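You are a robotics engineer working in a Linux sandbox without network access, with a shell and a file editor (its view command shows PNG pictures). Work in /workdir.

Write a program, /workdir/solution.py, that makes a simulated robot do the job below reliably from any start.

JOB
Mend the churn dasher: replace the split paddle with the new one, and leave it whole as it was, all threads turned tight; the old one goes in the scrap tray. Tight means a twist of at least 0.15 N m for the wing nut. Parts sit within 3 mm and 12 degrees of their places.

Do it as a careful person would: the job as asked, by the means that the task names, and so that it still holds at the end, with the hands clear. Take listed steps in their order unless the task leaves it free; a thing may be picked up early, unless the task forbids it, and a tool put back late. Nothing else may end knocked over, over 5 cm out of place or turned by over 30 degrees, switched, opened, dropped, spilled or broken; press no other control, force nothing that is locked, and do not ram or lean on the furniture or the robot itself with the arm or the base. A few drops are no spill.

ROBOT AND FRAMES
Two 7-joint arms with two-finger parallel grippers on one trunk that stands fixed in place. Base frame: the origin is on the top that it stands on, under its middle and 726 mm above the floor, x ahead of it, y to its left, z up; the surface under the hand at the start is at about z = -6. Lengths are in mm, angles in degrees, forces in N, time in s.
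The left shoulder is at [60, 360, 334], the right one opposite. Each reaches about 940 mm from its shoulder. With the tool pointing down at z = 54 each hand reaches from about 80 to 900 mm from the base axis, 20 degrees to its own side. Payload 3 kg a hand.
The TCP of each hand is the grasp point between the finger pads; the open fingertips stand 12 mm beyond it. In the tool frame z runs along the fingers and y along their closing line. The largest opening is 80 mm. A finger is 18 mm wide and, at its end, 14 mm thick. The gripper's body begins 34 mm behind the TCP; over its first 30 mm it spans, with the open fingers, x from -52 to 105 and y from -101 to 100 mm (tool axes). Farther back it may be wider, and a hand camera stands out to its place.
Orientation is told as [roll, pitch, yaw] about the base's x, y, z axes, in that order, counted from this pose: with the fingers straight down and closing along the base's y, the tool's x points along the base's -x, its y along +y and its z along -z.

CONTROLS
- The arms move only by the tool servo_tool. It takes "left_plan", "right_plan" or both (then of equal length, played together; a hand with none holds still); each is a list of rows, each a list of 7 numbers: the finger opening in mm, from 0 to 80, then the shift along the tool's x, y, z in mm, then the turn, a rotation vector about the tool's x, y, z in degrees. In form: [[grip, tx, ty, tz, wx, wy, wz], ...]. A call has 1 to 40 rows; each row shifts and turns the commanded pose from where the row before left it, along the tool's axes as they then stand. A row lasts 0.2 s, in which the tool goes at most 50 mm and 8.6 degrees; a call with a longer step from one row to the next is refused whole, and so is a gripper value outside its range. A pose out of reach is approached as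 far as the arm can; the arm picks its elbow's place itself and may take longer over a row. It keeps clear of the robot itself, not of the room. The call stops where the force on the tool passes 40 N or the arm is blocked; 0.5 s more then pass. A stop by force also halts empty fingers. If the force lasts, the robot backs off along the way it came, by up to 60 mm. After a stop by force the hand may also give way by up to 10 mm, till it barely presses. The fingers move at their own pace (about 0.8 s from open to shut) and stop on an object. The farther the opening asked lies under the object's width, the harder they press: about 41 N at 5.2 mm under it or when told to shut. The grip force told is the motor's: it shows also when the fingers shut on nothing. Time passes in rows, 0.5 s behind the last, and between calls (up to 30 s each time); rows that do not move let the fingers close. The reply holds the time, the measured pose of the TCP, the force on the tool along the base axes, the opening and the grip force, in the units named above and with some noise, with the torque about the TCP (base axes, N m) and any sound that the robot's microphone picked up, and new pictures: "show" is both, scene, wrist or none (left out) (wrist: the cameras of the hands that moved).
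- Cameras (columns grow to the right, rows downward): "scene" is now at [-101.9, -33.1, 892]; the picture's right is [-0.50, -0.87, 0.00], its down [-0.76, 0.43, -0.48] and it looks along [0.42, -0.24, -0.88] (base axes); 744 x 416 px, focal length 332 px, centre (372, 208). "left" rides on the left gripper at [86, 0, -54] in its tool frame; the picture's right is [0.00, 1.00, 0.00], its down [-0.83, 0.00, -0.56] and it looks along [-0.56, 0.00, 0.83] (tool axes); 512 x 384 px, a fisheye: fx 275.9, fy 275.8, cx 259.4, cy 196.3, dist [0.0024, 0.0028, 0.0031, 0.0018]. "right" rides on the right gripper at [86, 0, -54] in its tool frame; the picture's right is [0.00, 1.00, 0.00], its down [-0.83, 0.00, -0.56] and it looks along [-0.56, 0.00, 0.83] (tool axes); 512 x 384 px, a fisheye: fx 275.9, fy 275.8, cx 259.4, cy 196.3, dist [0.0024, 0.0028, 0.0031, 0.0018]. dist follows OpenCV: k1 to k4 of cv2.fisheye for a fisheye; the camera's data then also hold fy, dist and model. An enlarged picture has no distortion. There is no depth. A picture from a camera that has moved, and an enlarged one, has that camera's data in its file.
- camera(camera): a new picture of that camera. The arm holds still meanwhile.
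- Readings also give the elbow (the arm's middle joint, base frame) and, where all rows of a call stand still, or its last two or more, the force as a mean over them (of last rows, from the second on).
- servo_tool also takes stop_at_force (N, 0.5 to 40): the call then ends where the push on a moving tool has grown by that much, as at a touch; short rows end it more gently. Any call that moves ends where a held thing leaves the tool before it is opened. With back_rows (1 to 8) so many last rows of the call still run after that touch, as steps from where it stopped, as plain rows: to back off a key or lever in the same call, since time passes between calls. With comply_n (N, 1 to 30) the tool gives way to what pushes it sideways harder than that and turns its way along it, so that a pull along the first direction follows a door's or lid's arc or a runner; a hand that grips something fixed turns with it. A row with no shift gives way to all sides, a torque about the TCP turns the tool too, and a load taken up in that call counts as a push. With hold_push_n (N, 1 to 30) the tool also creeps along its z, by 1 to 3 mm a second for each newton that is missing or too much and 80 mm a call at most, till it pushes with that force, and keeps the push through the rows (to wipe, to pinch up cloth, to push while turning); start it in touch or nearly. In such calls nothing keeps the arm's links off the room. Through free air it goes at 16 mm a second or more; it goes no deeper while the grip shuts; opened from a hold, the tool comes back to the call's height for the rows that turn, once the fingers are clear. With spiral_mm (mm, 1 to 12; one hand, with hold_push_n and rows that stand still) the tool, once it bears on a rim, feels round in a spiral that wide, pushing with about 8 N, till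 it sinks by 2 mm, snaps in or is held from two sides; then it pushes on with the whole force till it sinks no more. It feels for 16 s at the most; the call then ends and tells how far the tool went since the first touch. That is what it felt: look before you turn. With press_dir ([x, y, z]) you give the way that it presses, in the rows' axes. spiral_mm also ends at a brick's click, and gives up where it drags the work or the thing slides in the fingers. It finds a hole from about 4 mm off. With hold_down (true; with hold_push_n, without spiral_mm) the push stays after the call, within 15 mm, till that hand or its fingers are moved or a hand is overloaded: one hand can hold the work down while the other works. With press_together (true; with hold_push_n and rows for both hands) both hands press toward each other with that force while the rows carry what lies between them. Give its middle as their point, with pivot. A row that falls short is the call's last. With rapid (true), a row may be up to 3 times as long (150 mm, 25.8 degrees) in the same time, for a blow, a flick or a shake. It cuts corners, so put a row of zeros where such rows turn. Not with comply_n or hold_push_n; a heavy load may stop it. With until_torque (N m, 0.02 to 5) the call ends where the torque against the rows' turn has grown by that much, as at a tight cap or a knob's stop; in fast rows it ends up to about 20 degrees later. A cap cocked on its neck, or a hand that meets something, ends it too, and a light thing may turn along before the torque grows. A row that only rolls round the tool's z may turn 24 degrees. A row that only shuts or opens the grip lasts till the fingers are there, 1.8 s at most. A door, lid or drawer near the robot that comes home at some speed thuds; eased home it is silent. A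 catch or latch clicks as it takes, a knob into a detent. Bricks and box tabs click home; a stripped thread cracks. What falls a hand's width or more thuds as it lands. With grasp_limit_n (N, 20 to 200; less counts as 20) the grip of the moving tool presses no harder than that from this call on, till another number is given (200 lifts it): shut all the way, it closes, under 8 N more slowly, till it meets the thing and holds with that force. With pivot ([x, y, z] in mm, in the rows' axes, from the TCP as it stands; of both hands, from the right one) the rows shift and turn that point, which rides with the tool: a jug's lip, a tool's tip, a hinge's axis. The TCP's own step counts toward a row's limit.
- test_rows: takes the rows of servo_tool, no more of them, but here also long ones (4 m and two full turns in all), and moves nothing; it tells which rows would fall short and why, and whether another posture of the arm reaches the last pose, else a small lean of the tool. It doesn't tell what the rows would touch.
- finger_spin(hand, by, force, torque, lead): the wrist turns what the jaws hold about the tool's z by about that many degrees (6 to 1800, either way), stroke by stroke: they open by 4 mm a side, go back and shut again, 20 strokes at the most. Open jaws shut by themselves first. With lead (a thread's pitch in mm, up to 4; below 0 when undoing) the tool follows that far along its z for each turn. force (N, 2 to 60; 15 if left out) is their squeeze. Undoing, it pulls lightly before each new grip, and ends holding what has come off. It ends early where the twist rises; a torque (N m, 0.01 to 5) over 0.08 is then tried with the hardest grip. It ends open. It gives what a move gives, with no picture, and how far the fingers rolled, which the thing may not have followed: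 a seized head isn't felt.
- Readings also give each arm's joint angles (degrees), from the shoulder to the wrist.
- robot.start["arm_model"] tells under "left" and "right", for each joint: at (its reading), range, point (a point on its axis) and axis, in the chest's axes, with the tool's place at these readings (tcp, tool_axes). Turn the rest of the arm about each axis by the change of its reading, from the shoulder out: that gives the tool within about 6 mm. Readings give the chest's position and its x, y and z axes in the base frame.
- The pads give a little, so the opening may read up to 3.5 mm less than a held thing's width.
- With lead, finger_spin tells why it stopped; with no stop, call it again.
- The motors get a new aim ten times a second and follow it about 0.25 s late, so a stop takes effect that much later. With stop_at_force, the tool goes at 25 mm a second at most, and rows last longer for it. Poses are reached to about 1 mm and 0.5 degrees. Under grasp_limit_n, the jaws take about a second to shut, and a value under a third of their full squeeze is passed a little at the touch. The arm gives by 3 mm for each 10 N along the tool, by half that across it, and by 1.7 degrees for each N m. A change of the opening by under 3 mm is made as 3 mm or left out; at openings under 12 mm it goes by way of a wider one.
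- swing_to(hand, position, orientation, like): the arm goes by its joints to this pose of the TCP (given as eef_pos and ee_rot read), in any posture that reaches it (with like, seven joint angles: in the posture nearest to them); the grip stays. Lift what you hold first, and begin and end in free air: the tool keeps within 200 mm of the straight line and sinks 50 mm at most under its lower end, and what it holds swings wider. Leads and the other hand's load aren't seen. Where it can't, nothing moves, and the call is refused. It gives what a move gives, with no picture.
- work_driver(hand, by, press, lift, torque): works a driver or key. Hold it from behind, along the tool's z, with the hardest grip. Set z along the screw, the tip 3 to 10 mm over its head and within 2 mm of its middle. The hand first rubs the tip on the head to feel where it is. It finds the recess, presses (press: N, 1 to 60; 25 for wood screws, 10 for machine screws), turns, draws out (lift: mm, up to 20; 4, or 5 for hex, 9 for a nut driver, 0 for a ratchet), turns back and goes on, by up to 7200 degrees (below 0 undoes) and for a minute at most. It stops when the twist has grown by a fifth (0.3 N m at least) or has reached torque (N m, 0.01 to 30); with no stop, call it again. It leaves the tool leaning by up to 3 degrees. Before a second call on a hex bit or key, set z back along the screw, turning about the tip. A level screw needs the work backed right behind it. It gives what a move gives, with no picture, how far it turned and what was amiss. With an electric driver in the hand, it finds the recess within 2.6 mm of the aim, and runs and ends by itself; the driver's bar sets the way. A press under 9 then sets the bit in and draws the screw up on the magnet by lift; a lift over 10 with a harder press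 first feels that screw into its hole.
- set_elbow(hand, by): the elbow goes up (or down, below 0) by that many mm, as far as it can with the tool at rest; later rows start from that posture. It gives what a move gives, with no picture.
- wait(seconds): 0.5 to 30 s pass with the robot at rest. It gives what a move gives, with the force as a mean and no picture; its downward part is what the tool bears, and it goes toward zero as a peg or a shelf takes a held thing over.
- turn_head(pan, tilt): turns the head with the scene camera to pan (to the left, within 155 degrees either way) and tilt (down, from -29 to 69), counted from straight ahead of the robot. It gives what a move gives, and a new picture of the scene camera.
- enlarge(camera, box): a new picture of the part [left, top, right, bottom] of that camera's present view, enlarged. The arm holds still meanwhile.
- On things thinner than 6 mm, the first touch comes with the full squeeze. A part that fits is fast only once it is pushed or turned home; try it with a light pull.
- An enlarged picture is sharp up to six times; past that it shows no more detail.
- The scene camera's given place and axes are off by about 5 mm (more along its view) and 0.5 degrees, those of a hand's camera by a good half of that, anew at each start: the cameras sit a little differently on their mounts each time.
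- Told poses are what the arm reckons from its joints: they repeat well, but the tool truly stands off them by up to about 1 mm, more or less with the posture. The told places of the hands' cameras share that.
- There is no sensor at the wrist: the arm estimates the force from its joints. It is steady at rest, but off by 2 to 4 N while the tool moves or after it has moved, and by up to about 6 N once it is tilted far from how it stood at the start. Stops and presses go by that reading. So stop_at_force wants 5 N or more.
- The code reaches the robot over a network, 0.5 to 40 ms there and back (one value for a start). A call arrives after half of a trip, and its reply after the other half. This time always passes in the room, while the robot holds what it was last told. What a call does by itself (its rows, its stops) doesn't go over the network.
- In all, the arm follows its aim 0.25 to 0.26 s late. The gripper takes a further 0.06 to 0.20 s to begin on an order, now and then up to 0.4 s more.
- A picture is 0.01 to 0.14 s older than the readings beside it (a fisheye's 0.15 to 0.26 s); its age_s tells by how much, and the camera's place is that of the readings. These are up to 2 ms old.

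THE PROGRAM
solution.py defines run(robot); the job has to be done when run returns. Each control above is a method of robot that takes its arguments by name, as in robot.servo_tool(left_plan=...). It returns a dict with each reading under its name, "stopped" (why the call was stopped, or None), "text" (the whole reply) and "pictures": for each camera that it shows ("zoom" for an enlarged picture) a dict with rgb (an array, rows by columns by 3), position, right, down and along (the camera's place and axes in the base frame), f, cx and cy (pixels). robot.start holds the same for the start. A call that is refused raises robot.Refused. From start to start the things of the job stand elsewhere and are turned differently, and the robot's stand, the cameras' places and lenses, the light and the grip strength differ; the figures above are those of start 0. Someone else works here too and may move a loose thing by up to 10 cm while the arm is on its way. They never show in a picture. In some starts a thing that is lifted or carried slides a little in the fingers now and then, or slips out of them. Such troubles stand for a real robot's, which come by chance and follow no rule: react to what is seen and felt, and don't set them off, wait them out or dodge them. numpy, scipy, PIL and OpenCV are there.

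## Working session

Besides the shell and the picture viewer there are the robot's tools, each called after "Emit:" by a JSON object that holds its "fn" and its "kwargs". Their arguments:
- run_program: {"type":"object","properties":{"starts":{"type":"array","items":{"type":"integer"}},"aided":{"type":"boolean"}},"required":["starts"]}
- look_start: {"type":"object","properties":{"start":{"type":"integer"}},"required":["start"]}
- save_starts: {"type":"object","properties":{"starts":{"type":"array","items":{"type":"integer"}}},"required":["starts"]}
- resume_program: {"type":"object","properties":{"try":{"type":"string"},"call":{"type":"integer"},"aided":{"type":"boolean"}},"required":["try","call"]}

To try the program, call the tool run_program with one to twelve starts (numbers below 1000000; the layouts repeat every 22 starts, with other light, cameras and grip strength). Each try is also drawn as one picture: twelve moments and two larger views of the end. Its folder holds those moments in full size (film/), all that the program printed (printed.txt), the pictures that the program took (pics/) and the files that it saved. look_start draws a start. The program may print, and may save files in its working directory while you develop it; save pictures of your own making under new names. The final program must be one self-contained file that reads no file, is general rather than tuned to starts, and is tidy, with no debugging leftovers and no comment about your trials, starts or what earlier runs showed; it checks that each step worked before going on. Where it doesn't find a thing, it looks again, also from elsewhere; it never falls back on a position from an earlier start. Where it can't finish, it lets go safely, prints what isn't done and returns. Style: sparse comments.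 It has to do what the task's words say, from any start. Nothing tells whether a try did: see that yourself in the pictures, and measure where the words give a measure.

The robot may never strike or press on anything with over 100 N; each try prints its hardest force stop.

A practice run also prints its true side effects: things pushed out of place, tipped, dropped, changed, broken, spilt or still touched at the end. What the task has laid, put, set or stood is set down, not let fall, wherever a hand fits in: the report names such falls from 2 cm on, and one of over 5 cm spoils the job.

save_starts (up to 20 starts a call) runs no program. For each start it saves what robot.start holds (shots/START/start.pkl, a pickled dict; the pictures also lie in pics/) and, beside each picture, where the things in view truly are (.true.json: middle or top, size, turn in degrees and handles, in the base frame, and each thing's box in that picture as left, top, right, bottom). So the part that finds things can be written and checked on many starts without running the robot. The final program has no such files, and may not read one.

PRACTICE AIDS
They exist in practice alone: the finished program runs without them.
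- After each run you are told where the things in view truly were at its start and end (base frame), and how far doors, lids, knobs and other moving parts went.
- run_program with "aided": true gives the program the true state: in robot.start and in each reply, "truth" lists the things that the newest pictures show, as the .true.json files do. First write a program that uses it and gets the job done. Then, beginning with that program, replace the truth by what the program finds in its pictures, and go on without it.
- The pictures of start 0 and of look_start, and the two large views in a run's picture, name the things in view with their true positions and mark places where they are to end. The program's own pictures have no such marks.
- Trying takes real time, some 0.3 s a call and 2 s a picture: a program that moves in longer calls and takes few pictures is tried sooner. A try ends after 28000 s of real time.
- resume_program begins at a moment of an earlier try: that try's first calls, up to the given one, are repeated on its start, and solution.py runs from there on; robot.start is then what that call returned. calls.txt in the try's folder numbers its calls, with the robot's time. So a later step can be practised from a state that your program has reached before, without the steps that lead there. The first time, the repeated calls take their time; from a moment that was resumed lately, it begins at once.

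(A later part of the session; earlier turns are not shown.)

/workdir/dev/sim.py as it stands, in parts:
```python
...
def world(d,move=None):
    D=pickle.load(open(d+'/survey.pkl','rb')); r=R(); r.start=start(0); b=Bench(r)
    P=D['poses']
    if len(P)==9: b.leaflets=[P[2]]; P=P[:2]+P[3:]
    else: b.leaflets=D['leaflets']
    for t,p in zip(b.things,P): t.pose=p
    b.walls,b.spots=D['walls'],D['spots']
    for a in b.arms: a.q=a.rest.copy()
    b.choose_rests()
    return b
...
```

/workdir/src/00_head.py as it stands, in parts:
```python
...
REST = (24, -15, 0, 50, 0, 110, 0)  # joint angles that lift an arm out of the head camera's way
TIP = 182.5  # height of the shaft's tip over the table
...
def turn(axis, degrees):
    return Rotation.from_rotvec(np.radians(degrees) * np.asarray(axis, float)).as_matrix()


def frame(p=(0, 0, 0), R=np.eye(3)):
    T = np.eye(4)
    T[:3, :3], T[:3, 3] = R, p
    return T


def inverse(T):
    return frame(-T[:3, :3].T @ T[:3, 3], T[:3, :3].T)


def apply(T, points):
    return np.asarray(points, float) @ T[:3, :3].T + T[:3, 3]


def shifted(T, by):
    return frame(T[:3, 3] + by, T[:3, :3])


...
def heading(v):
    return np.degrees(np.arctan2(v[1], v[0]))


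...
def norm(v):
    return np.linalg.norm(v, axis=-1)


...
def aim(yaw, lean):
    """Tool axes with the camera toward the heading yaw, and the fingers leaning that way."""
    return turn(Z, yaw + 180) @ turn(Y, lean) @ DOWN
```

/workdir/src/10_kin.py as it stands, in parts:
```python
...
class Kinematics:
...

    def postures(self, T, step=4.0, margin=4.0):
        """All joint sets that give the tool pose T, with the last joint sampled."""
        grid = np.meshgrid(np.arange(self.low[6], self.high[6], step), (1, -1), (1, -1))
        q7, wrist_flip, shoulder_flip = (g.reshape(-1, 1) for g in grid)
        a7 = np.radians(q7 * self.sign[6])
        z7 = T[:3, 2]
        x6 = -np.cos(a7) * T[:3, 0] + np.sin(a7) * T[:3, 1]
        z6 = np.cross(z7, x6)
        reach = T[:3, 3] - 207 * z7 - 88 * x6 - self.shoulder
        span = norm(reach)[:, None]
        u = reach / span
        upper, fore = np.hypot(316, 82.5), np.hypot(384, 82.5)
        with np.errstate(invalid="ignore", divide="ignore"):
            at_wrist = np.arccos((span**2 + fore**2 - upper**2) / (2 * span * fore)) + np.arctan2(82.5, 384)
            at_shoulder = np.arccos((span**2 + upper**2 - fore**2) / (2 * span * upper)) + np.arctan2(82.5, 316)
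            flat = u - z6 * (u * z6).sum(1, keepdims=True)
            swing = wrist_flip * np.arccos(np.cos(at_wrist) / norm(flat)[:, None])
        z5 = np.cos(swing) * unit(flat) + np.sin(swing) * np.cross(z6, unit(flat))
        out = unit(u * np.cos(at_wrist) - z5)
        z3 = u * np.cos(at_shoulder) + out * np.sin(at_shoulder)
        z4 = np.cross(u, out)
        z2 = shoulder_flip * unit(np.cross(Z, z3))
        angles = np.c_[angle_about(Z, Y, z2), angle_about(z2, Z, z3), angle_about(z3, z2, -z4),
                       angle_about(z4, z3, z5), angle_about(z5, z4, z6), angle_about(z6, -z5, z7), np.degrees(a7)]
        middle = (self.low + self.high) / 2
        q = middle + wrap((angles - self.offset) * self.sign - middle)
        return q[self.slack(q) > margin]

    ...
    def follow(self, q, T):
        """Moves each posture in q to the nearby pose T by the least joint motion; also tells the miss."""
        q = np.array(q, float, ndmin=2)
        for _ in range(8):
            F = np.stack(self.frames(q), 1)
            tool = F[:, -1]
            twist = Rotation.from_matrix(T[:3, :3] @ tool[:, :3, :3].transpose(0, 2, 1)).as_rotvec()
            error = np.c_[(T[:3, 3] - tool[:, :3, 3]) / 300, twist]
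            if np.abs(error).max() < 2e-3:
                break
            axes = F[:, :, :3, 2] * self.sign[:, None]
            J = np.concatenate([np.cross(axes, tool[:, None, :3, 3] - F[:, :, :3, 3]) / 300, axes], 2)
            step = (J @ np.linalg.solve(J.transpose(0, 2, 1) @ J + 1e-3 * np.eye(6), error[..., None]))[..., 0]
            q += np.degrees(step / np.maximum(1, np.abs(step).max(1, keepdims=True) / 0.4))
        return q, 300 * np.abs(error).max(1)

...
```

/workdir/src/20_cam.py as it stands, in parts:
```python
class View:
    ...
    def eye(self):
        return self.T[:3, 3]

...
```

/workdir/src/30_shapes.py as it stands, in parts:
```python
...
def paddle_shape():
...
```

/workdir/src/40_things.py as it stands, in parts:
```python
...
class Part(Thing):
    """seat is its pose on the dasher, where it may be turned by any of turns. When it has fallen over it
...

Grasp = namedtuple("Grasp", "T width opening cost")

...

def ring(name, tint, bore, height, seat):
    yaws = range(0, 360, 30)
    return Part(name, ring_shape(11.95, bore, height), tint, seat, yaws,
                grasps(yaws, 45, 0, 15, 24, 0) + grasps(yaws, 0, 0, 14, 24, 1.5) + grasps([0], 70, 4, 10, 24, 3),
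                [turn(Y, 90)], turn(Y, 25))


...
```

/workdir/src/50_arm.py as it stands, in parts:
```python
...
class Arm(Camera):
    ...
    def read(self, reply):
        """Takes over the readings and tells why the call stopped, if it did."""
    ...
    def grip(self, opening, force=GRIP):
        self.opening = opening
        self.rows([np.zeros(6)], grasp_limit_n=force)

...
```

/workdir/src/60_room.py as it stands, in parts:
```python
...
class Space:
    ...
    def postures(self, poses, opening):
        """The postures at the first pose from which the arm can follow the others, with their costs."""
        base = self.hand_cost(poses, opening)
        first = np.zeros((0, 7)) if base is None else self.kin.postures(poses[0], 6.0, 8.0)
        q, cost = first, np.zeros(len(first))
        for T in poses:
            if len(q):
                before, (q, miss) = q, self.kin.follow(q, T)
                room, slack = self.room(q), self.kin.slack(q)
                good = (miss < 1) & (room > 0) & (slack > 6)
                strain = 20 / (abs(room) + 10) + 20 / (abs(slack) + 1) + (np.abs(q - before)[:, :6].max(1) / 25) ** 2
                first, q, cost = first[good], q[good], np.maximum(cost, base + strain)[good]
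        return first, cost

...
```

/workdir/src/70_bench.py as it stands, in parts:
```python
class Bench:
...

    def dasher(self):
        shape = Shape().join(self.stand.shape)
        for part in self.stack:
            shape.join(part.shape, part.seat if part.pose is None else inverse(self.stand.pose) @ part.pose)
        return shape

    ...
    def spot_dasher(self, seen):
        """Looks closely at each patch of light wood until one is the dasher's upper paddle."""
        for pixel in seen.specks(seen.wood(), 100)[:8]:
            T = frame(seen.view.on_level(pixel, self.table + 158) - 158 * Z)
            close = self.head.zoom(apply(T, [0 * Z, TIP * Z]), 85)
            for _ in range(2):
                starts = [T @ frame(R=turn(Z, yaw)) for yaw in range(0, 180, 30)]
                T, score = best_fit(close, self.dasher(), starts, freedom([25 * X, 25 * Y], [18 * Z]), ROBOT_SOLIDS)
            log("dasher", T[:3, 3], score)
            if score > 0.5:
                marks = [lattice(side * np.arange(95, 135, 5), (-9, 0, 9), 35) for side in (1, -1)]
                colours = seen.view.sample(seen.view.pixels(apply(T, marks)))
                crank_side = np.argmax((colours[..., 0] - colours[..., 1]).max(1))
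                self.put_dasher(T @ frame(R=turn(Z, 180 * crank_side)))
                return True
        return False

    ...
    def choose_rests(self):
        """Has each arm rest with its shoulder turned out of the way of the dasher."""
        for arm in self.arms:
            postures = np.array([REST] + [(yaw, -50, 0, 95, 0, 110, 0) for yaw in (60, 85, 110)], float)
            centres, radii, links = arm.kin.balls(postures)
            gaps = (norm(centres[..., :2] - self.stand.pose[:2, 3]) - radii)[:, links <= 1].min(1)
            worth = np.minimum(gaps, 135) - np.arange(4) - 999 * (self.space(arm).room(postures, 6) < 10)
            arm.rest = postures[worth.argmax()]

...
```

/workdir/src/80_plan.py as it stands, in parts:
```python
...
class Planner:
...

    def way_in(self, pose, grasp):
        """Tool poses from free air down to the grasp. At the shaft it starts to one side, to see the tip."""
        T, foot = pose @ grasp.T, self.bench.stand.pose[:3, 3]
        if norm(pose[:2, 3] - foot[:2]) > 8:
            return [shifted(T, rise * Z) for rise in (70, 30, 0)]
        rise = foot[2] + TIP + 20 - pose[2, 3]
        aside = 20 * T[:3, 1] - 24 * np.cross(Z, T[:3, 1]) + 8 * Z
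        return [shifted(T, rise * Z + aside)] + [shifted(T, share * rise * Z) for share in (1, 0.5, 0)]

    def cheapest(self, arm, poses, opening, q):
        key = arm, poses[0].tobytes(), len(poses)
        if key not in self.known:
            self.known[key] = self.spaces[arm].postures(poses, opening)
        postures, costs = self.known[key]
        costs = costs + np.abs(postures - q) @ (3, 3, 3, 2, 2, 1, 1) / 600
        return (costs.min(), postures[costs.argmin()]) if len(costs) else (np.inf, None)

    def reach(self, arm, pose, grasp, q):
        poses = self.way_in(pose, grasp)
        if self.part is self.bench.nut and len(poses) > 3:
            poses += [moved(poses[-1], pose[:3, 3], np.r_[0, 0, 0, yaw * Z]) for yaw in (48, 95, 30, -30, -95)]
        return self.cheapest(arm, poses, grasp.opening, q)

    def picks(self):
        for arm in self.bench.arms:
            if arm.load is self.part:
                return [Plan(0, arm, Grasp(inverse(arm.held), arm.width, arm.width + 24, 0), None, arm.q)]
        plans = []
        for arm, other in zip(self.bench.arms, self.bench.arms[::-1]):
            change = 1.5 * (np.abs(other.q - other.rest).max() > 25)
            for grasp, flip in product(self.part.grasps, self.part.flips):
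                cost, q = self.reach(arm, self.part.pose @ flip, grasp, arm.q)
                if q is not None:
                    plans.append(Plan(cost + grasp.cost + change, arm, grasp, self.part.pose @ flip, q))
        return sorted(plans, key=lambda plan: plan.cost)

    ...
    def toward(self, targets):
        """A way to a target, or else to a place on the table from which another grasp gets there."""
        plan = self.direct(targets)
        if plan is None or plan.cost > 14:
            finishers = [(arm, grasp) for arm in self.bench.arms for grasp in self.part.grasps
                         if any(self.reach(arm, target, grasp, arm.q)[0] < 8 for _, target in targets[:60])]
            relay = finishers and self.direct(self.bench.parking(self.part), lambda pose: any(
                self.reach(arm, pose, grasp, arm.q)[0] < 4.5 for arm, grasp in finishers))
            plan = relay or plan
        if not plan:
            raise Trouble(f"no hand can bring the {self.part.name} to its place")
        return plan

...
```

```bash
cd /workdir && python3 - <<'EOF'
s=open('src/10_kin.py').read()
s=s.replace('''            step = (J @ np.linalg.solve(J.transpose(0, 2, 1) @ J + 1e-3 * np.eye(6), error[..., None]))[..., 0]
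            q += np.degrees(step / np.maximum(1, np.abs(step).max(1, keepdims=True) / 0.4))
''','''            for _ in range(2):
                step = (J @ np.linalg.solve(J.transpose(0, 2, 1) @ J + 1e-3 * np.eye(6), error[..., None]))[..., 0]
                J[np.where(step > 0, q >= self.high, q <= self.low)] = 0
            step /= np.maximum(1, np.abs(step).max(1, keepdims=True) / 0.4)
            q = np.clip(q + np.degrees(step), self.low, self.high)
''')
open('src/10_kin.py','w').write(s)
s=open('src/60_room.py').read()
s=s.replace("self.kin.postures(poses[0], 6.0, 8.0)","self.kin.postures(poses[0])").replace("good = (miss < 1) & (room > 0) & (slack > 6)","good = (miss < 1) & (room > 0)").replace("20 / (abs(slack) + 1)","24 / (slack + 3)")
open('src/60_room.py','w').write(s)
s=open('src/10_kin.py').read()
s=s.replace("step=4.0, margin=4.0","step=5.0, margin=5.0")
open('src/10_kin.py','w').write(s)

s=open('src/40_things.py').read()
a=s.index('Grasp = named');b=s.index('def ring(')
s=s[:a]+'''# T is the tool's pose in the part's frame once it holds it, and take the pose in which it closes on it.
Grasp = namedtuple("Grasp", "T take width opening cost")


def grasps(yaws, lean, back, height, width, cost, base=np.eye(4)):
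    poses = [base @ frame(turn(Z, yaw) @ (-back, 0, height), aim(yaw, lean)) for yaw in yaws]
    return [Grasp(T, T, width, width + 24, cost) for T in poses]


def paddle(name, tint, seat):
    ends = (0, 180)
    hub = grasps(ends, 0, 0, 29, 20, 0) + grasps(ends, 40, 0, 27, 20, 0) + grasps(ends, 0, 0, 39, 20, 2)
    wing = grasps(ends, 25, 27, 28, 8, 0.5) + grasps(ends, 45, 29, 28, 8, 0.5) + grasps(ends, 0, 30, 28, 8, 1.5)
    corner = grasps(ends, 0, 40, 39, 8, 3) + grasps(ends, 25, 41, 37, 8, 3) + grasps(ends, 50, 42, 32, 8, 3)
    tipping = [grasp._replace(take=frame(3 * Z, turn(X, roll)) @ grasp.T, opening=52, cost=grasp.cost + 5)
               for grasp in hub[:2] + wing[:2] for roll in (20, -20)]
    flat = [grasp for lean in (-20, 0) for grasp in grasps(ends, lean, 0, 5, 36, 2, frame(18 * Z, turn(X, -90)))]
    return Part(name, paddle_shape(), tint, seat, ends, hub + wing + corner + tipping + flat,
                [turn(X, 90), turn(Y, 90)], turn(Y, 90))


'''+s[b:]
open('src/40_things.py','w').write(s)

s=open('src/80_plan.py').read()
a=s.index('    def way_in');b=s.index('    def cheapest')
s=s[:a]+'''    def way_in(self, pose, grip):
        """Tool poses from free air down to the grip. At the shaft it starts to one side, to see the tip."""
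        T = pose @ grip
        if not self.bench.on_shaft(pose):
            return [shifted(T, rise * Z) for rise in (70, 30, 0)]
        rise = self.bench.tip()[2] + 16 - pose[2, 3]
        aside = (20 * T[:3, 1] - 20 * np.cross(Z, T[:3, 1]) + 6 * Z) * (self.part is not self.bench.nut)
        return [shifted(T, rise * Z + aside)] + [shifted(T, share * rise * Z) for share in (1, 0.5, 0)]

'''+s[b:]
s=s.replace('''    def reach(self, arm, pose, grasp, q):
        poses = self.way_in(pose, grasp)
        if self.part is self.bench.nut and len(poses) > 3:''','''    def reach(self, arm, pose, grasp, q, taking=False):
        poses = self.way_in(pose, grasp.take if taking else grasp.T)
        if taking and grasp.take is not grasp.T and self.bench.on_shaft(pose):
            return np.inf, None
        if self.part is self.bench.nut and self.bench.on_shaft(pose):''').replace("(48, 95, 30, -30, -95)","(45, 92, 30, -30, -92)")
s=s.replace("Grasp(inverse(arm.held), arm.width,","Grasp(inverse(arm.held), None, arm.width,")
s=s.replace("self.reach(arm, self.part.pose @ flip, grasp, arm.q)","self.reach(arm, self.part.pose @ flip, grasp, arm.q, True)").replace("self.reach(arm, pose, grasp, arm.q)[0] < 4.5","self.reach(arm, pose, grasp, arm.q, True)[0] + grasp.cost < 5")
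open('src/80_plan.py','w').write(s)

s=open('src/70_bench.py').read()
s=s.replace('''            postures = np.array([REST] + [(yaw, -50, 0, 95, 0, 110, 0) for yaw in (60, 85, 110)], float)
''','''            facing = arm.kin.sign[0] * heading(self.stand.pose[:3, 3] - arm.kin.shoulder)
            postures = np.array([REST, (facing, -35, 0, 60, 0, 110, 0), (facing, -15, 0, 50, 0, 110, 0)], float)
''').replace("np.arange(4)","np.arange(3)")
s=s.replace('''    def dasher(self):''','''    def tip(self):
        return apply(self.stand.pose, TIP * Z)

    def on_shaft(self, pose):
        return norm(pose[:2, 3] - self.stand.pose[:2, 3]) < 6

    def dasher(self):''')
open('src/70_bench.py','w').write(s)

s=open('dev/sim.py').read()
s=s.replace("    b.choose_rests()","""    off=np.r_[D['truth']['split paddle']['centre'][:2],0]-b.stand.pose[:3,3]
    for t in b.things: t.pose=shifted(t.pose,off)
    b.choose_rests()""")
open('dev/sim.py','w').write(s)
EOF
cd dev; export OMP_NUM_THREADS=1; (python3 sim.py 22 26 30  > /tmp/a.txt 2>&1 &  python3 sim.py 33 34 36 >/tmp/b.txt 2>&1; wait); cat /tmp/a.txt /tmp/b.txt | sed -E 's/(wing |brass|upper|space) //g'
```

```text
22 12s [24, 24] | l0 6 (1/93 2/124) | l45 8 (2/148 1/55) | l0 8 (3/138 1/57) | l45 8 (1/80 2/55) | split l25 8 (2/33 2/198) | new p l25 5 (1/150 2/57) | l45 4 (2/38 2/52) | l0 4 (1/75 1/57) | l45 4 (1/81 1/55) | l0 5 (2/161 2/211)
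26 8s [24, 68] | l0 11 (r1+1/116 2/51) | l45 7 (2/53 1/22) | l40 7 (2/38 2/34) | l45 8 (2/36 1/83) | split r25 7 (r1+2/149 1/150) | new p r25 5 (1/85 1/230) | r45 5 (1/155 1/115) | l40 5 (r2+1/84 1/27) | l45 3 (2/44 1/28) | l0 6 (2/67 3/141)
30 0s [-16, 24] | FAIL no hand can turn the wing nut
33 6s [24, 24] | r0 5 (1/82 2/48) | r45 5 (2/78 2/41) | r40 5 (2/35 1/34) | r45 6 (1/31 2/50) | split r25 6 (2/70 2/82) | FAIL no hand can bring the new paddle to its place
34 7s [24, 24] | r0 5 (1/68 2/41) | r45 5 (2/135 1/41) | r40 5 (1/29 2/52) | r45 6 (2/44 1/29) | split r40 8 (2/109 2/109) | new p r25 7 (2/200 2/43) | r45 5 (1/235 1/31) | r40 3 (2/32 2/49) | r45 3 (1/27 1/41) | r0 3 (2/147 2/40)
36 9s [24, 66] | l0 10 (r1+1/110 2/49) | l45 8 (2/59 2/184) | l40 8 (2/194 2/31) | l45 7 (2/75 1/21) | split l45 7 (1/19 2/168) | new p r40 7 (r2+2/103 2/72) | l45 6 (r2+1/91 2/40) | l40 3 (1/45 2/35) | r45 6 (r1+2/87 2/110) | l0 7 (r2+1/82 1/50)
```

```bash
cd /workdir; wc -l src/*.py dev/*.py
```

```text
   80 src/00_head.py
  109 src/10_kin.py
   26 src/15_solid.py
   46 src/20_cam.py
  130 src/25_fit.py
   81 src/30_shapes.py
  111 src/35_spot.py
   63 src/40_things.py
  116 src/50_arm.py
  117 src/60_room.py
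  197 src/70_bench.py
   90 src/80_plan.py
    8 dev/devlog.py
   29 dev/e1.py
   14 dev/e10.py
   22 dev/e2.py
   23 dev/e3.py
   38 dev/e4.py
   32 dev/e5.py
   20 dev/e6.py
   14 dev/e7.py
   28 dev/e8.py
   38 dev/e9.py
   95 dev/kin.py
   41 dev/sim.py
   29 dev/t1.py
    8 dev/t10.py
    7 dev/t11.py
    9 dev/t12.py
   22 dev/t13.py
   13 dev/t2.py
   35 dev/t3.py
   12 dev/t4.py
   41 dev/t5.py
   21 dev/t6.py
   33 dev/t7.py
   23 dev/t8.py
   21 dev/t9.py
   27 dev/util.py
 1869 total
```

```bash
cd /workdir; cat src/00_head.py src/10_kin.py src/15_solid.py src/20_cam.py src/25_fit.py
```

```text
"""Mend the churn dasher: strip the shaft, scrap the split paddle, rebuild with the new one."""
import warnings
from collections import namedtuple
from itertools import product

import cv2
import numpy as np
from scipy import ndimage
from scipy.spatial.transform import Rotation

X, Y, Z = np.eye(3)
DOWN = np.diag([-1.0, 1.0, -1.0])
REST = (24, -15, 0, 50, 0, 110, 0)  # joint angles that lift an arm out of the head camera's way
TIP = 182.5  # height of the shaft's tip over the table
PITCH = 1.0
GRIP = 30
GOOD_FIT = 0.4
PANS = (0, 60, -60, 140, -140)


class Trouble(Exception):
    """The job cannot be finished."""


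class Setback(Exception):
    """A step went wrong and can be tried again after a fresh look."""


def turn(axis, degrees):
    return Rotation.from_rotvec(np.radians(degrees) * np.asarray(axis, float)).as_matrix()


def frame(p=(0, 0, 0), R=np.eye(3)):
    T = np.eye(4)
    T[:3, :3], T[:3, 3] = R, p
    return T


def inverse(T):
    return frame(-T[:3, :3].T @ T[:3, 3], T[:3, :3].T)


def apply(T, points):
    return np.asarray(points, float) @ T[:3, :3].T + T[:3, 3]


def shifted(T, by):
    return frame(T[:3, 3] + by, T[:3, :3])


def rotvec(R):
    return Rotation.from_matrix(R).as_rotvec(degrees=True)


def heading(v):
    return np.degrees(np.arctan2(v[1], v[0]))


def wrap(angle, period=360):
    return (angle + period / 2) % period - period / 2


def unit(v):
    return v / np.maximum(np.linalg.norm(v, axis=-1, keepdims=True), 1e-9)


def norm(v):
    return np.linalg.norm(v, axis=-1)


def between(A, B, share):
    w = rotvec(A[:3, :3].T @ B[:3, :3])
    return frame(A[:3, 3] + share * (B[:3, 3] - A[:3, 3]), A[:3, :3] @ turn(w, share))


def aim(yaw, lean):
    """Tool axes with the camera toward the heading yaw, and the fingers leaning that way."""
    return turn(Z, yaw + 180) @ turn(Y, lean) @ DOWN


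# Balls that cover each link: x, y, z, radius in the link's frame. The last link is the tool.
LINK_BALLS = [
    [(0, -75, 0, 58), (0, -25, 0, 62), (0, -35, -65, 60), (0, 0, -130, 62), (0, 0, -180, 62)],
    [(0, 0, 25, 62), (0, 0, 75, 58), (0, -65, 35, 60), (0, -130, 0, 62), (0, -180, 0, 60)],
    [(0, 0, -100, 60), (25, 10, -55, 62), (82, 60, 0, 55), (82, 20, 0, 56)],
    [(0, 0, 20, 56), (0, 0, 60, 55), (-50, 45, 15, 62), (-82, 95, 0, 60)],
    [(0, 0, -235, 60), (0, 25, -190, 58), (0, 65, -145, 40), (0, 88, -100, 36), (0, 92, -55, 42),
     (0, 78, 0, 56), (0, 45, 0, 55)],
    [(0, 0, 5, 52), (45, 5, 0, 55), (88, 35, 0, 52), (88, -15, 0, 52)],
    [(0, 0, -135, 50), (0, 65, -125, 30), (0, -65, -125, 30), (0, -92, -108, 14), (0, 92, -108, 14)]
    + [(0, y, -76, r) for y, r in ((-78, 26), (-42, 29), (0, 34), (42, 29), (78, 26))]
    + [(0, y, -51, 21) for y in range(-84, 85, 24)]
    + [(-34, 0, -63, 23), (92, 0, -63, 20), (68, 0, -76, 12), (46, 0, -86, 12)],
]
LINKS = [(0, 0, 0), (0, 0, -90), (0, 316, 90), (82.5, 0, 90), (-82.5, 384, -90), (0, 0, 90), (88, 0, 90)]


def angle_about(axis, a, b):
    return np.degrees(np.arctan2((np.cross(a, b) * axis).sum(-1), (a * b).sum(-1)))


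class Kinematics:
    """Forward and closed-form inverse kinematics of one arm, in the joint angles that it reports."""

    def __init__(self, start, hand):
        model = start["arm_model"][hand]
        self.low, self.high = np.array(model["range"]).T
        self.shoulder = np.add(start["chest position"], model["point"][0])
        side = np.sign(model["axis"][0][2])
        self.sign = np.array([side, 1, side, -1, side, -1, side])
        self.offset = np.array([0, 0, 0, 0, 0, 180, 0])

    def frames(self, q):
        angles = np.radians(np.atleast_2d(q) * self.sign + self.offset)
        T, out = frame(self.shoulder), []
        for (a, d, twist), angle in zip(LINKS, angles.T):
            c, s = np.cos(angle), np.sin(angle)
            ct, st = np.cos(np.radians(twist)), np.sin(np.radians(twist))
            step = np.zeros((len(angle), 4, 4))
            step[:, :3, 0] = np.c_[c, s * ct, s * st]
            step[:, :3, 1] = np.c_[-s, c * ct, c * st]
            step[:, :3, 2] = 0, -st, ct
            step[:, :, 3] = a, -d * st, d * ct, 1
            T = T @ step
            out.append(T)
        out[-1] = T @ frame((0, 0, 207), np.diag([-1, -1, 1]))
        return out

    def postures(self, T, step=5.0, margin=5.0):
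        """All joint sets that give the tool pose T, with the last joint sampled."""
        grid = np.meshgrid(np.arange(self.low[6], self.high[6], step), (1, -1), (1, -1))
        q7, wrist_flip, shoulder_flip = (g.reshape(-1, 1) for g in grid)
        a7 = np.radians(q7 * self.sign[6])
        z7 = T[:3, 2]
        x6 = -np.cos(a7) * T[:3, 0] + np.sin(a7) * T[:3, 1]
        z6 = np.cross(z7, x6)
        reach = T[:3, 3] - 207 * z7 - 88 * x6 - self.shoulder
        span = norm(reach)[:, None]
        u = reach / span
        upper, fore = np.hypot(316, 82.5), np.hypot(384, 82.5)
        with np.errstate(invalid="ignore", divide="ignore"):
            at_wrist = np.arccos((span**2 + fore**2 - upper**2) / (2 * span * fore)) + np.arctan2(82.5, 384)
            at_shoulder = np.arccos((span**2 + upper**2 - fore**2) / (2 * span * upper)) + np.arctan2(82.5, 316)
            flat = u - z6 * (u * z6).sum(1, keepdims=True)
            swing = wrist_flip * np.arccos(np.cos(at_wrist) / norm(flat)[:, None])
        z5 = np.cos(swing) * unit(flat) + np.sin(swing) * np.cross(z6, unit(flat))
        out = unit(u * np.cos(at_wrist) - z5)
        z3 = u * np.cos(at_shoulder) + out * np.sin(at_shoulder)
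        z4 = np.cross(u, out)
        z2 = shoulder_flip * unit(np.cross(Z, z3))
        angles = np.c_[angle_about(Z, Y, z2), angle_about(z2, Z, z3), angle_about(z3, z2, -z4),
                       angle_about(z4, z3, z5), angle_about(z5, z4, z6), angle_about(z6, -z5, z7), np.degrees(a7)]
        middle = (self.low + self.high) / 2
        q = middle + wrap((angles - self.offset) * self.sign - middle)
        return q[self.slack(q) > margin]

    def slack(self, q):
        return np.minimum(q - self.low, self.high - q).min(-1)

    def follow(self, q, T):
        """Moves each posture in q to the nearby pose T by the least joint motion; also tells the miss."""
        q = np.array(q, float, ndmin=2)
        for _ in range(8):
            F = np.stack(self.frames(q), 1)
            tool = F[:, -1]
            twist = Rotation.from_matrix(T[:3, :3] @ tool[:, :3, :3].transpose(0, 2, 1)).as_rotvec()
            error = np.c_[(T[:3, 3] - tool[:, :3, 3]) / 300, twist]
            if np.abs(error).max() < 2e-3:
                break
            axes = F[:, :, :3, 2] * self.sign[:, None]
            J = np.concatenate([np.cross(axes, tool[:, None, :3, 3] - F[:, :, :3, 3]) / 300, axes], 2)
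            for _ in range(2):
                step = (J @ np.linalg.solve(J.transpose(0, 2, 1) @ J + 1e-3 * np.eye(6), error[..., None]))[..., 0]
                J[np.where(step > 0, q >= self.high, q <= self.low)] = 0
            step /= np.maximum(1, np.abs(step).max(1, keepdims=True) / 0.4)
            q = np.clip(q + np.degrees(step), self.low, self.high)
        return q, 300 * np.abs(error).max(1)

    def balls(self, q, extra=()):
        """Centres (postures x balls x 3), radii and link numbers; extra balls ride on the tool."""
        centres, radii, links = [], [], []
        for link, (F, balls) in enumerate(zip(self.frames(q), LINK_BALLS)):
            balls = np.array(balls + (list(extra) if link == 6 else []), float)
            centres.append(balls[:, :3] @ F[:, :3, :3].transpose(0, 2, 1) + F[:, None, :3, 3])
            radii.append(balls[:, 3])
            links += [link] * len(balls)
        return np.concatenate(centres, 1), np.concatenate(radii), np.array(links)


def block(x, y, z, T=np.eye(4), rounding=0.0):
    """A box given by its three ranges in the frame T; rounding rounds its upright edges."""
    ranges = np.array([x, y, z], float)
    return T @ frame(ranges.mean(1)), np.ptp(ranges, axis=1) / 2, rounding


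def drum(radius, z, T=np.eye(4)):
    return block((-radius, radius), (-radius, radius), z, T, radius)


def placed(T, solids):
    return [(T @ own, half, rounding) for own, half, rounding in solids]


def distance(points, solids):
    """Signed distance from each point to the nearest solid."""
    flat = np.asarray(points, np.float32).reshape(-1, 3).T
    least = np.full(flat.shape[1], 1e4, np.float32)
    for T, half, rounding in solids:
        back = inverse(T).astype(np.float32)
        x, y, z = np.abs(back[:3, :3] @ flat + back[:3, 3:]) - np.float32(half - (rounding, rounding, 0))[:, None]
        side = np.hypot(np.maximum(x, 0), np.maximum(y, 0)) + np.minimum(np.maximum(x, y), 0) - np.float32(rounding)
        least = np.minimum(least, np.hypot(np.maximum(side, 0), np.maximum(z, 0)) + np.minimum(np.maximum(side, z), 0))
    return least.reshape(np.shape(points)[:-1])


class View:
    """A picture with its camera. fix corrects the camera's told place, in the camera's own frame."""

    def __init__(self, picture, fix=np.eye(4)):
        axes = np.array([picture["right"], picture["down"], picture["along"]], float).T
        self.T = frame(picture["position"], Rotation.from_matrix(axes).as_matrix()) @ fix
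        self.rgb = np.ascontiguousarray(picture["rgb"], dtype=np.float32)
        self.f = np.array([picture["f"], picture.get("fy", picture["f"])])
        self.centre = np.array([picture["cx"], picture["cy"]]) - 0.5
        self.dist = picture.get("dist")
        self.size = np.array(self.rgb.shape[1::-1])

    @property
    def eye(self):
        return self.T[:3, 3]

    def bend(self, angle):
        return angle * np.polyval([*self.dist[::-1], 1], angle**2)

    def pixels(self, points):
        local = apply(inverse(self.T), points)
        if self.dist is None:
            return self.centre + self.f * local[..., :2] / np.maximum(local[..., 2:], 1)
        angle = np.arctan2(norm(local[..., :2]), local[..., 2])
        return self.centre + self.f * unit(local[..., :2]) * self.bend(angle)[..., None]

    def inside(self, pixels, border=1):
        return ((pixels >= border) & (pixels <= self.size - 1 - border)).all(-1)

    def sample(self, pixels, image=None):
        pixels = np.clip(pixels, -9, 9999).astype(np.float32)
        return cv2.remap(self.rgb if image is None else image, pixels, None, cv2.INTER_LINEAR,
                         borderMode=cv2.BORDER_REPLICATE)

    def rays(self, pixels):
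        flat = (np.asarray(pixels, float) - self.centre) / self.f
        angle = np.arctan(norm(flat))
        if self.dist is not None:
            angles = np.linspace(0, 1.5, 300)
            angle = np.interp(norm(flat), self.bend(angles), angles)
        local = np.concatenate([unit(flat) * np.sin(angle)[..., None], np.cos(angle)[..., None]], -1)
        return local @ self.T[:3, :3].T

    def on_level(self, pixels, z):
        rays = self.rays(pixels)
        return self.eye + rays * (z - self.eye[2]) / np.minimum(rays[..., 2:], -1e-3)
class Shape:
    """The edges that a thing shows in a picture, and the solids that fill it."""

    def __init__(self, solids=(), spacing=1.5):
        self.solids, self.spacing = list(solids), spacing
        self.points, self.tangents, self.barrels = np.zeros((0, 3)), np.zeros((0, 3)), []

    def add(self, points, tangents):
        self.points = np.vstack([self.points, points])
        self.tangents = np.vstack([self.tangents, np.broadcast_to(tangents, points.shape)])
        return self

    def path(self, *corners):
        for a, b in zip(np.array(corners[:-1], float), np.array(corners[1:], float)):
            count = max(1, int(norm(b - a) / self.spacing))
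            self.add(a + np.outer((np.arange(count) + 1) / (count + 1), b - a), unit(b - a))
        return self

    def circle(self, radius, z, T=np.eye(4)):
        a = np.linspace(0, 2 * np.pi, max(20, int(2 * np.pi * radius / self.spacing)), endpoint=False)
        ring = np.c_[np.cos(a), np.sin(a), 0 * a]
        return self.add(apply(T, radius * ring + z * Z), np.cross(Z, ring) @ T[:3, :3].T)

    def barrel(self, radius, low, high):
        self.barrels.append((np.eye(4), radius, low, high))
        return self

    def join(self, other, T=np.eye(4)):
        self.solids += placed(T, other.solids)
        self.barrels += [(T @ own, *rest) for own, *rest in other.barrels]
        return self.add(apply(T, other.points), other.tangents @ T[:3, :3].T)

    def seen(self, view, T, blockers=()):
        """The unhidden edge points and their tangents, in the shape's own frame."""
        eye = apply(inverse(T), view.eye)
        outline = Shape(spacing=self.spacing).add(self.points, self.tangents)
        for own, radius, low, high in self.barrels:
            toward = apply(inverse(own), eye) * (1, 1, 0)
            if norm(toward) > 1.5 * radius:
                for side in (1, -1):
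                    rim = turn(Z, side * np.degrees(np.arccos(radius / norm(toward)))) @ unit(toward) * radius
                    outline.path(*apply(own, [rim + low * Z, rim + high * Z]))
        rays = unit(eye - outline.points)
        keep = view.inside(view.pixels(apply(T, outline.points)), 4) & (norm(np.cross(rays, outline.tangents)) > 0.3)
        points, tangents = outline.points[keep], outline.tangents[keep]
        probes = points[:, None] + rays[keep, None] * np.geomspace(0.8, 120, 28)[:, None]
        free = distance(probes, self.solids + placed(inverse(T), blockers)).min(1, initial=1) > -0.05
        return points[free], tangents[free]


def edge_profiles(view, pixels, normals, reach, step):
    """Along each normal: the offsets tried, how clear an edge lies at each, and its exact offset."""
    offsets = np.arange(-np.ceil(reach / step) - 2, np.ceil(reach / step) + 3) * step
    blur = max(0.8, step)
    image = cv2.GaussianBlur(view.rgb, (0, 0), blur)
    line = pixels[:, None] + offsets[:, None] * normals[:, None]
    along = 2 * blur * normals[:, None, ::-1] * (1, -1)
    before, middle, after = (view.sample(line + k * along, image) for k in (-1, 0, 1))
    rise = norm(np.gradient(before + middle + after, axis=1)) * blur / (3 * step)
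    skew = norm(after - before) / 4
    left, right = np.roll(rise, 1, 1), np.roll(rise, -1, 1)
    peak = (rise > left) & (rise >= right) & (rise > 1.8 * skew)
    peak[:, [0, -1]] = False
    exact = offsets + step * peak * (right - left) / (2 * np.maximum(2 * rise - left - right, 1e-6))
    return offsets, peak * rise**2 / (rise**2 + 6.0**2), exact


def moved(T, pivot, twist):
    R = turn(twist[3:], 1)
    return frame(pivot + twist[:3] - R @ pivot, R) @ T


def freedom(slides=(), turns=()):
    """The ways in which a fit may move a shape: each vector as long as the search, in mm or degrees."""
    return np.array([np.r_[v, 0, 0, 0] for v in slides] + [np.r_[0, 0, 0, w] for w in turns], float)


def fit(view, shape, T, ways, blockers=(), rough=False):
    """Lays the shape's edges on the picture's. Returns the pose and the share of edges that match."""
    rng = np.random.default_rng(0)

    def measure():
        world = apply(T, points)
        pivot, pixels = world.mean(0), view.pixels(world)
        normals = unit(view.pixels(apply(T, points + 0.1 * tangents)) - pixels)[:, ::-1] * (1, -1)
        flow = [view.pixels(apply(moved(T, pivot, way / 100), points)) - pixels for way in ways]
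        return pivot, pixels, normals, 100 * (np.array(flow) * normals).sum(-1).T

    wander = np.inf
    for _ in range(2 if rough else 4):
        points, tangents = shape.seen(view, T, blockers)
        if len(points) < 16:
            return T, 0.0
        pivot, pixels, normals, J = measure()
        _, effect, modes = np.linalg.svd(J / np.sqrt(len(J)), full_matrices=False)
        extent = np.minimum(1 if wander == np.inf else 0.7, wander / np.maximum(effect, 1e-6))
        modes = modes * extent[:, None]
        gain = J @ modes.T
        width = max(1.0, (effect * extent).max() / 7)
        offsets, clear, _ = edge_profiles(view, pixels, normals, norm(gain).max() * 1.5 + 2 * width, width / 2)
        table = ndimage.grey_dilation(clear, structure=-(np.arange(-3, 4)[None] / 4) ** 2)
        table[:, [0, -1]] = 0
        trials = rng.uniform(-1, 1, (400 * len(ways), len(ways)))
        for spread in (0.2, 0.1, 0.05, 0.02):
            bins = np.clip(np.rint((trials @ gain.T - offsets[0]) / (width / 2)), 0, len(offsets) - 1).astype(int)
            worth = table[np.arange(len(J)), bins].mean(1) - 0.005 * (trials**2).sum(1)
            best = trials[np.argsort(-worth)[:20]]
            trials = np.vstack([best, np.repeat(best, 20, 0) + rng.normal(0, spread, (400, len(ways)))])
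        T = moved(T, pivot, best[0] @ modes @ ways)
        wander = 2.5 * width
        if width == 1.0:
            break
    points, tangents = shape.seen(view, T, blockers)
    if len(points) < 16:
        return T, 0.0
    for width in (2.5, 2.0, 1.5, 1.5):
        pivot, pixels, normals, J = measure()
        _, clear, exact = edge_profiles(view, pixels, normals, 3 * width, 0.5)
        trust = clear * np.exp(-0.5 * (exact / width) ** 2)
        weight, miss = trust.max(1), exact[np.arange(len(J)), trust.argmax(1)]
        change = np.linalg.solve((J.T * weight) @ J + np.eye(len(ways)), J.T @ (weight * miss))
        T = moved(T, pivot, change @ ways)
    return T, float(weight.mean())




def best_fit(view, shape, starts, ways, blockers=()):
    rough = sorted((fit(view, shape, T, ways, blockers, True) for T in starts), key=lambda found: -found[1])
    return max((fit(view, shape, T, ways * 0.6, blockers) for T, _ in rough[:3]), key=lambda found: found[1])
```

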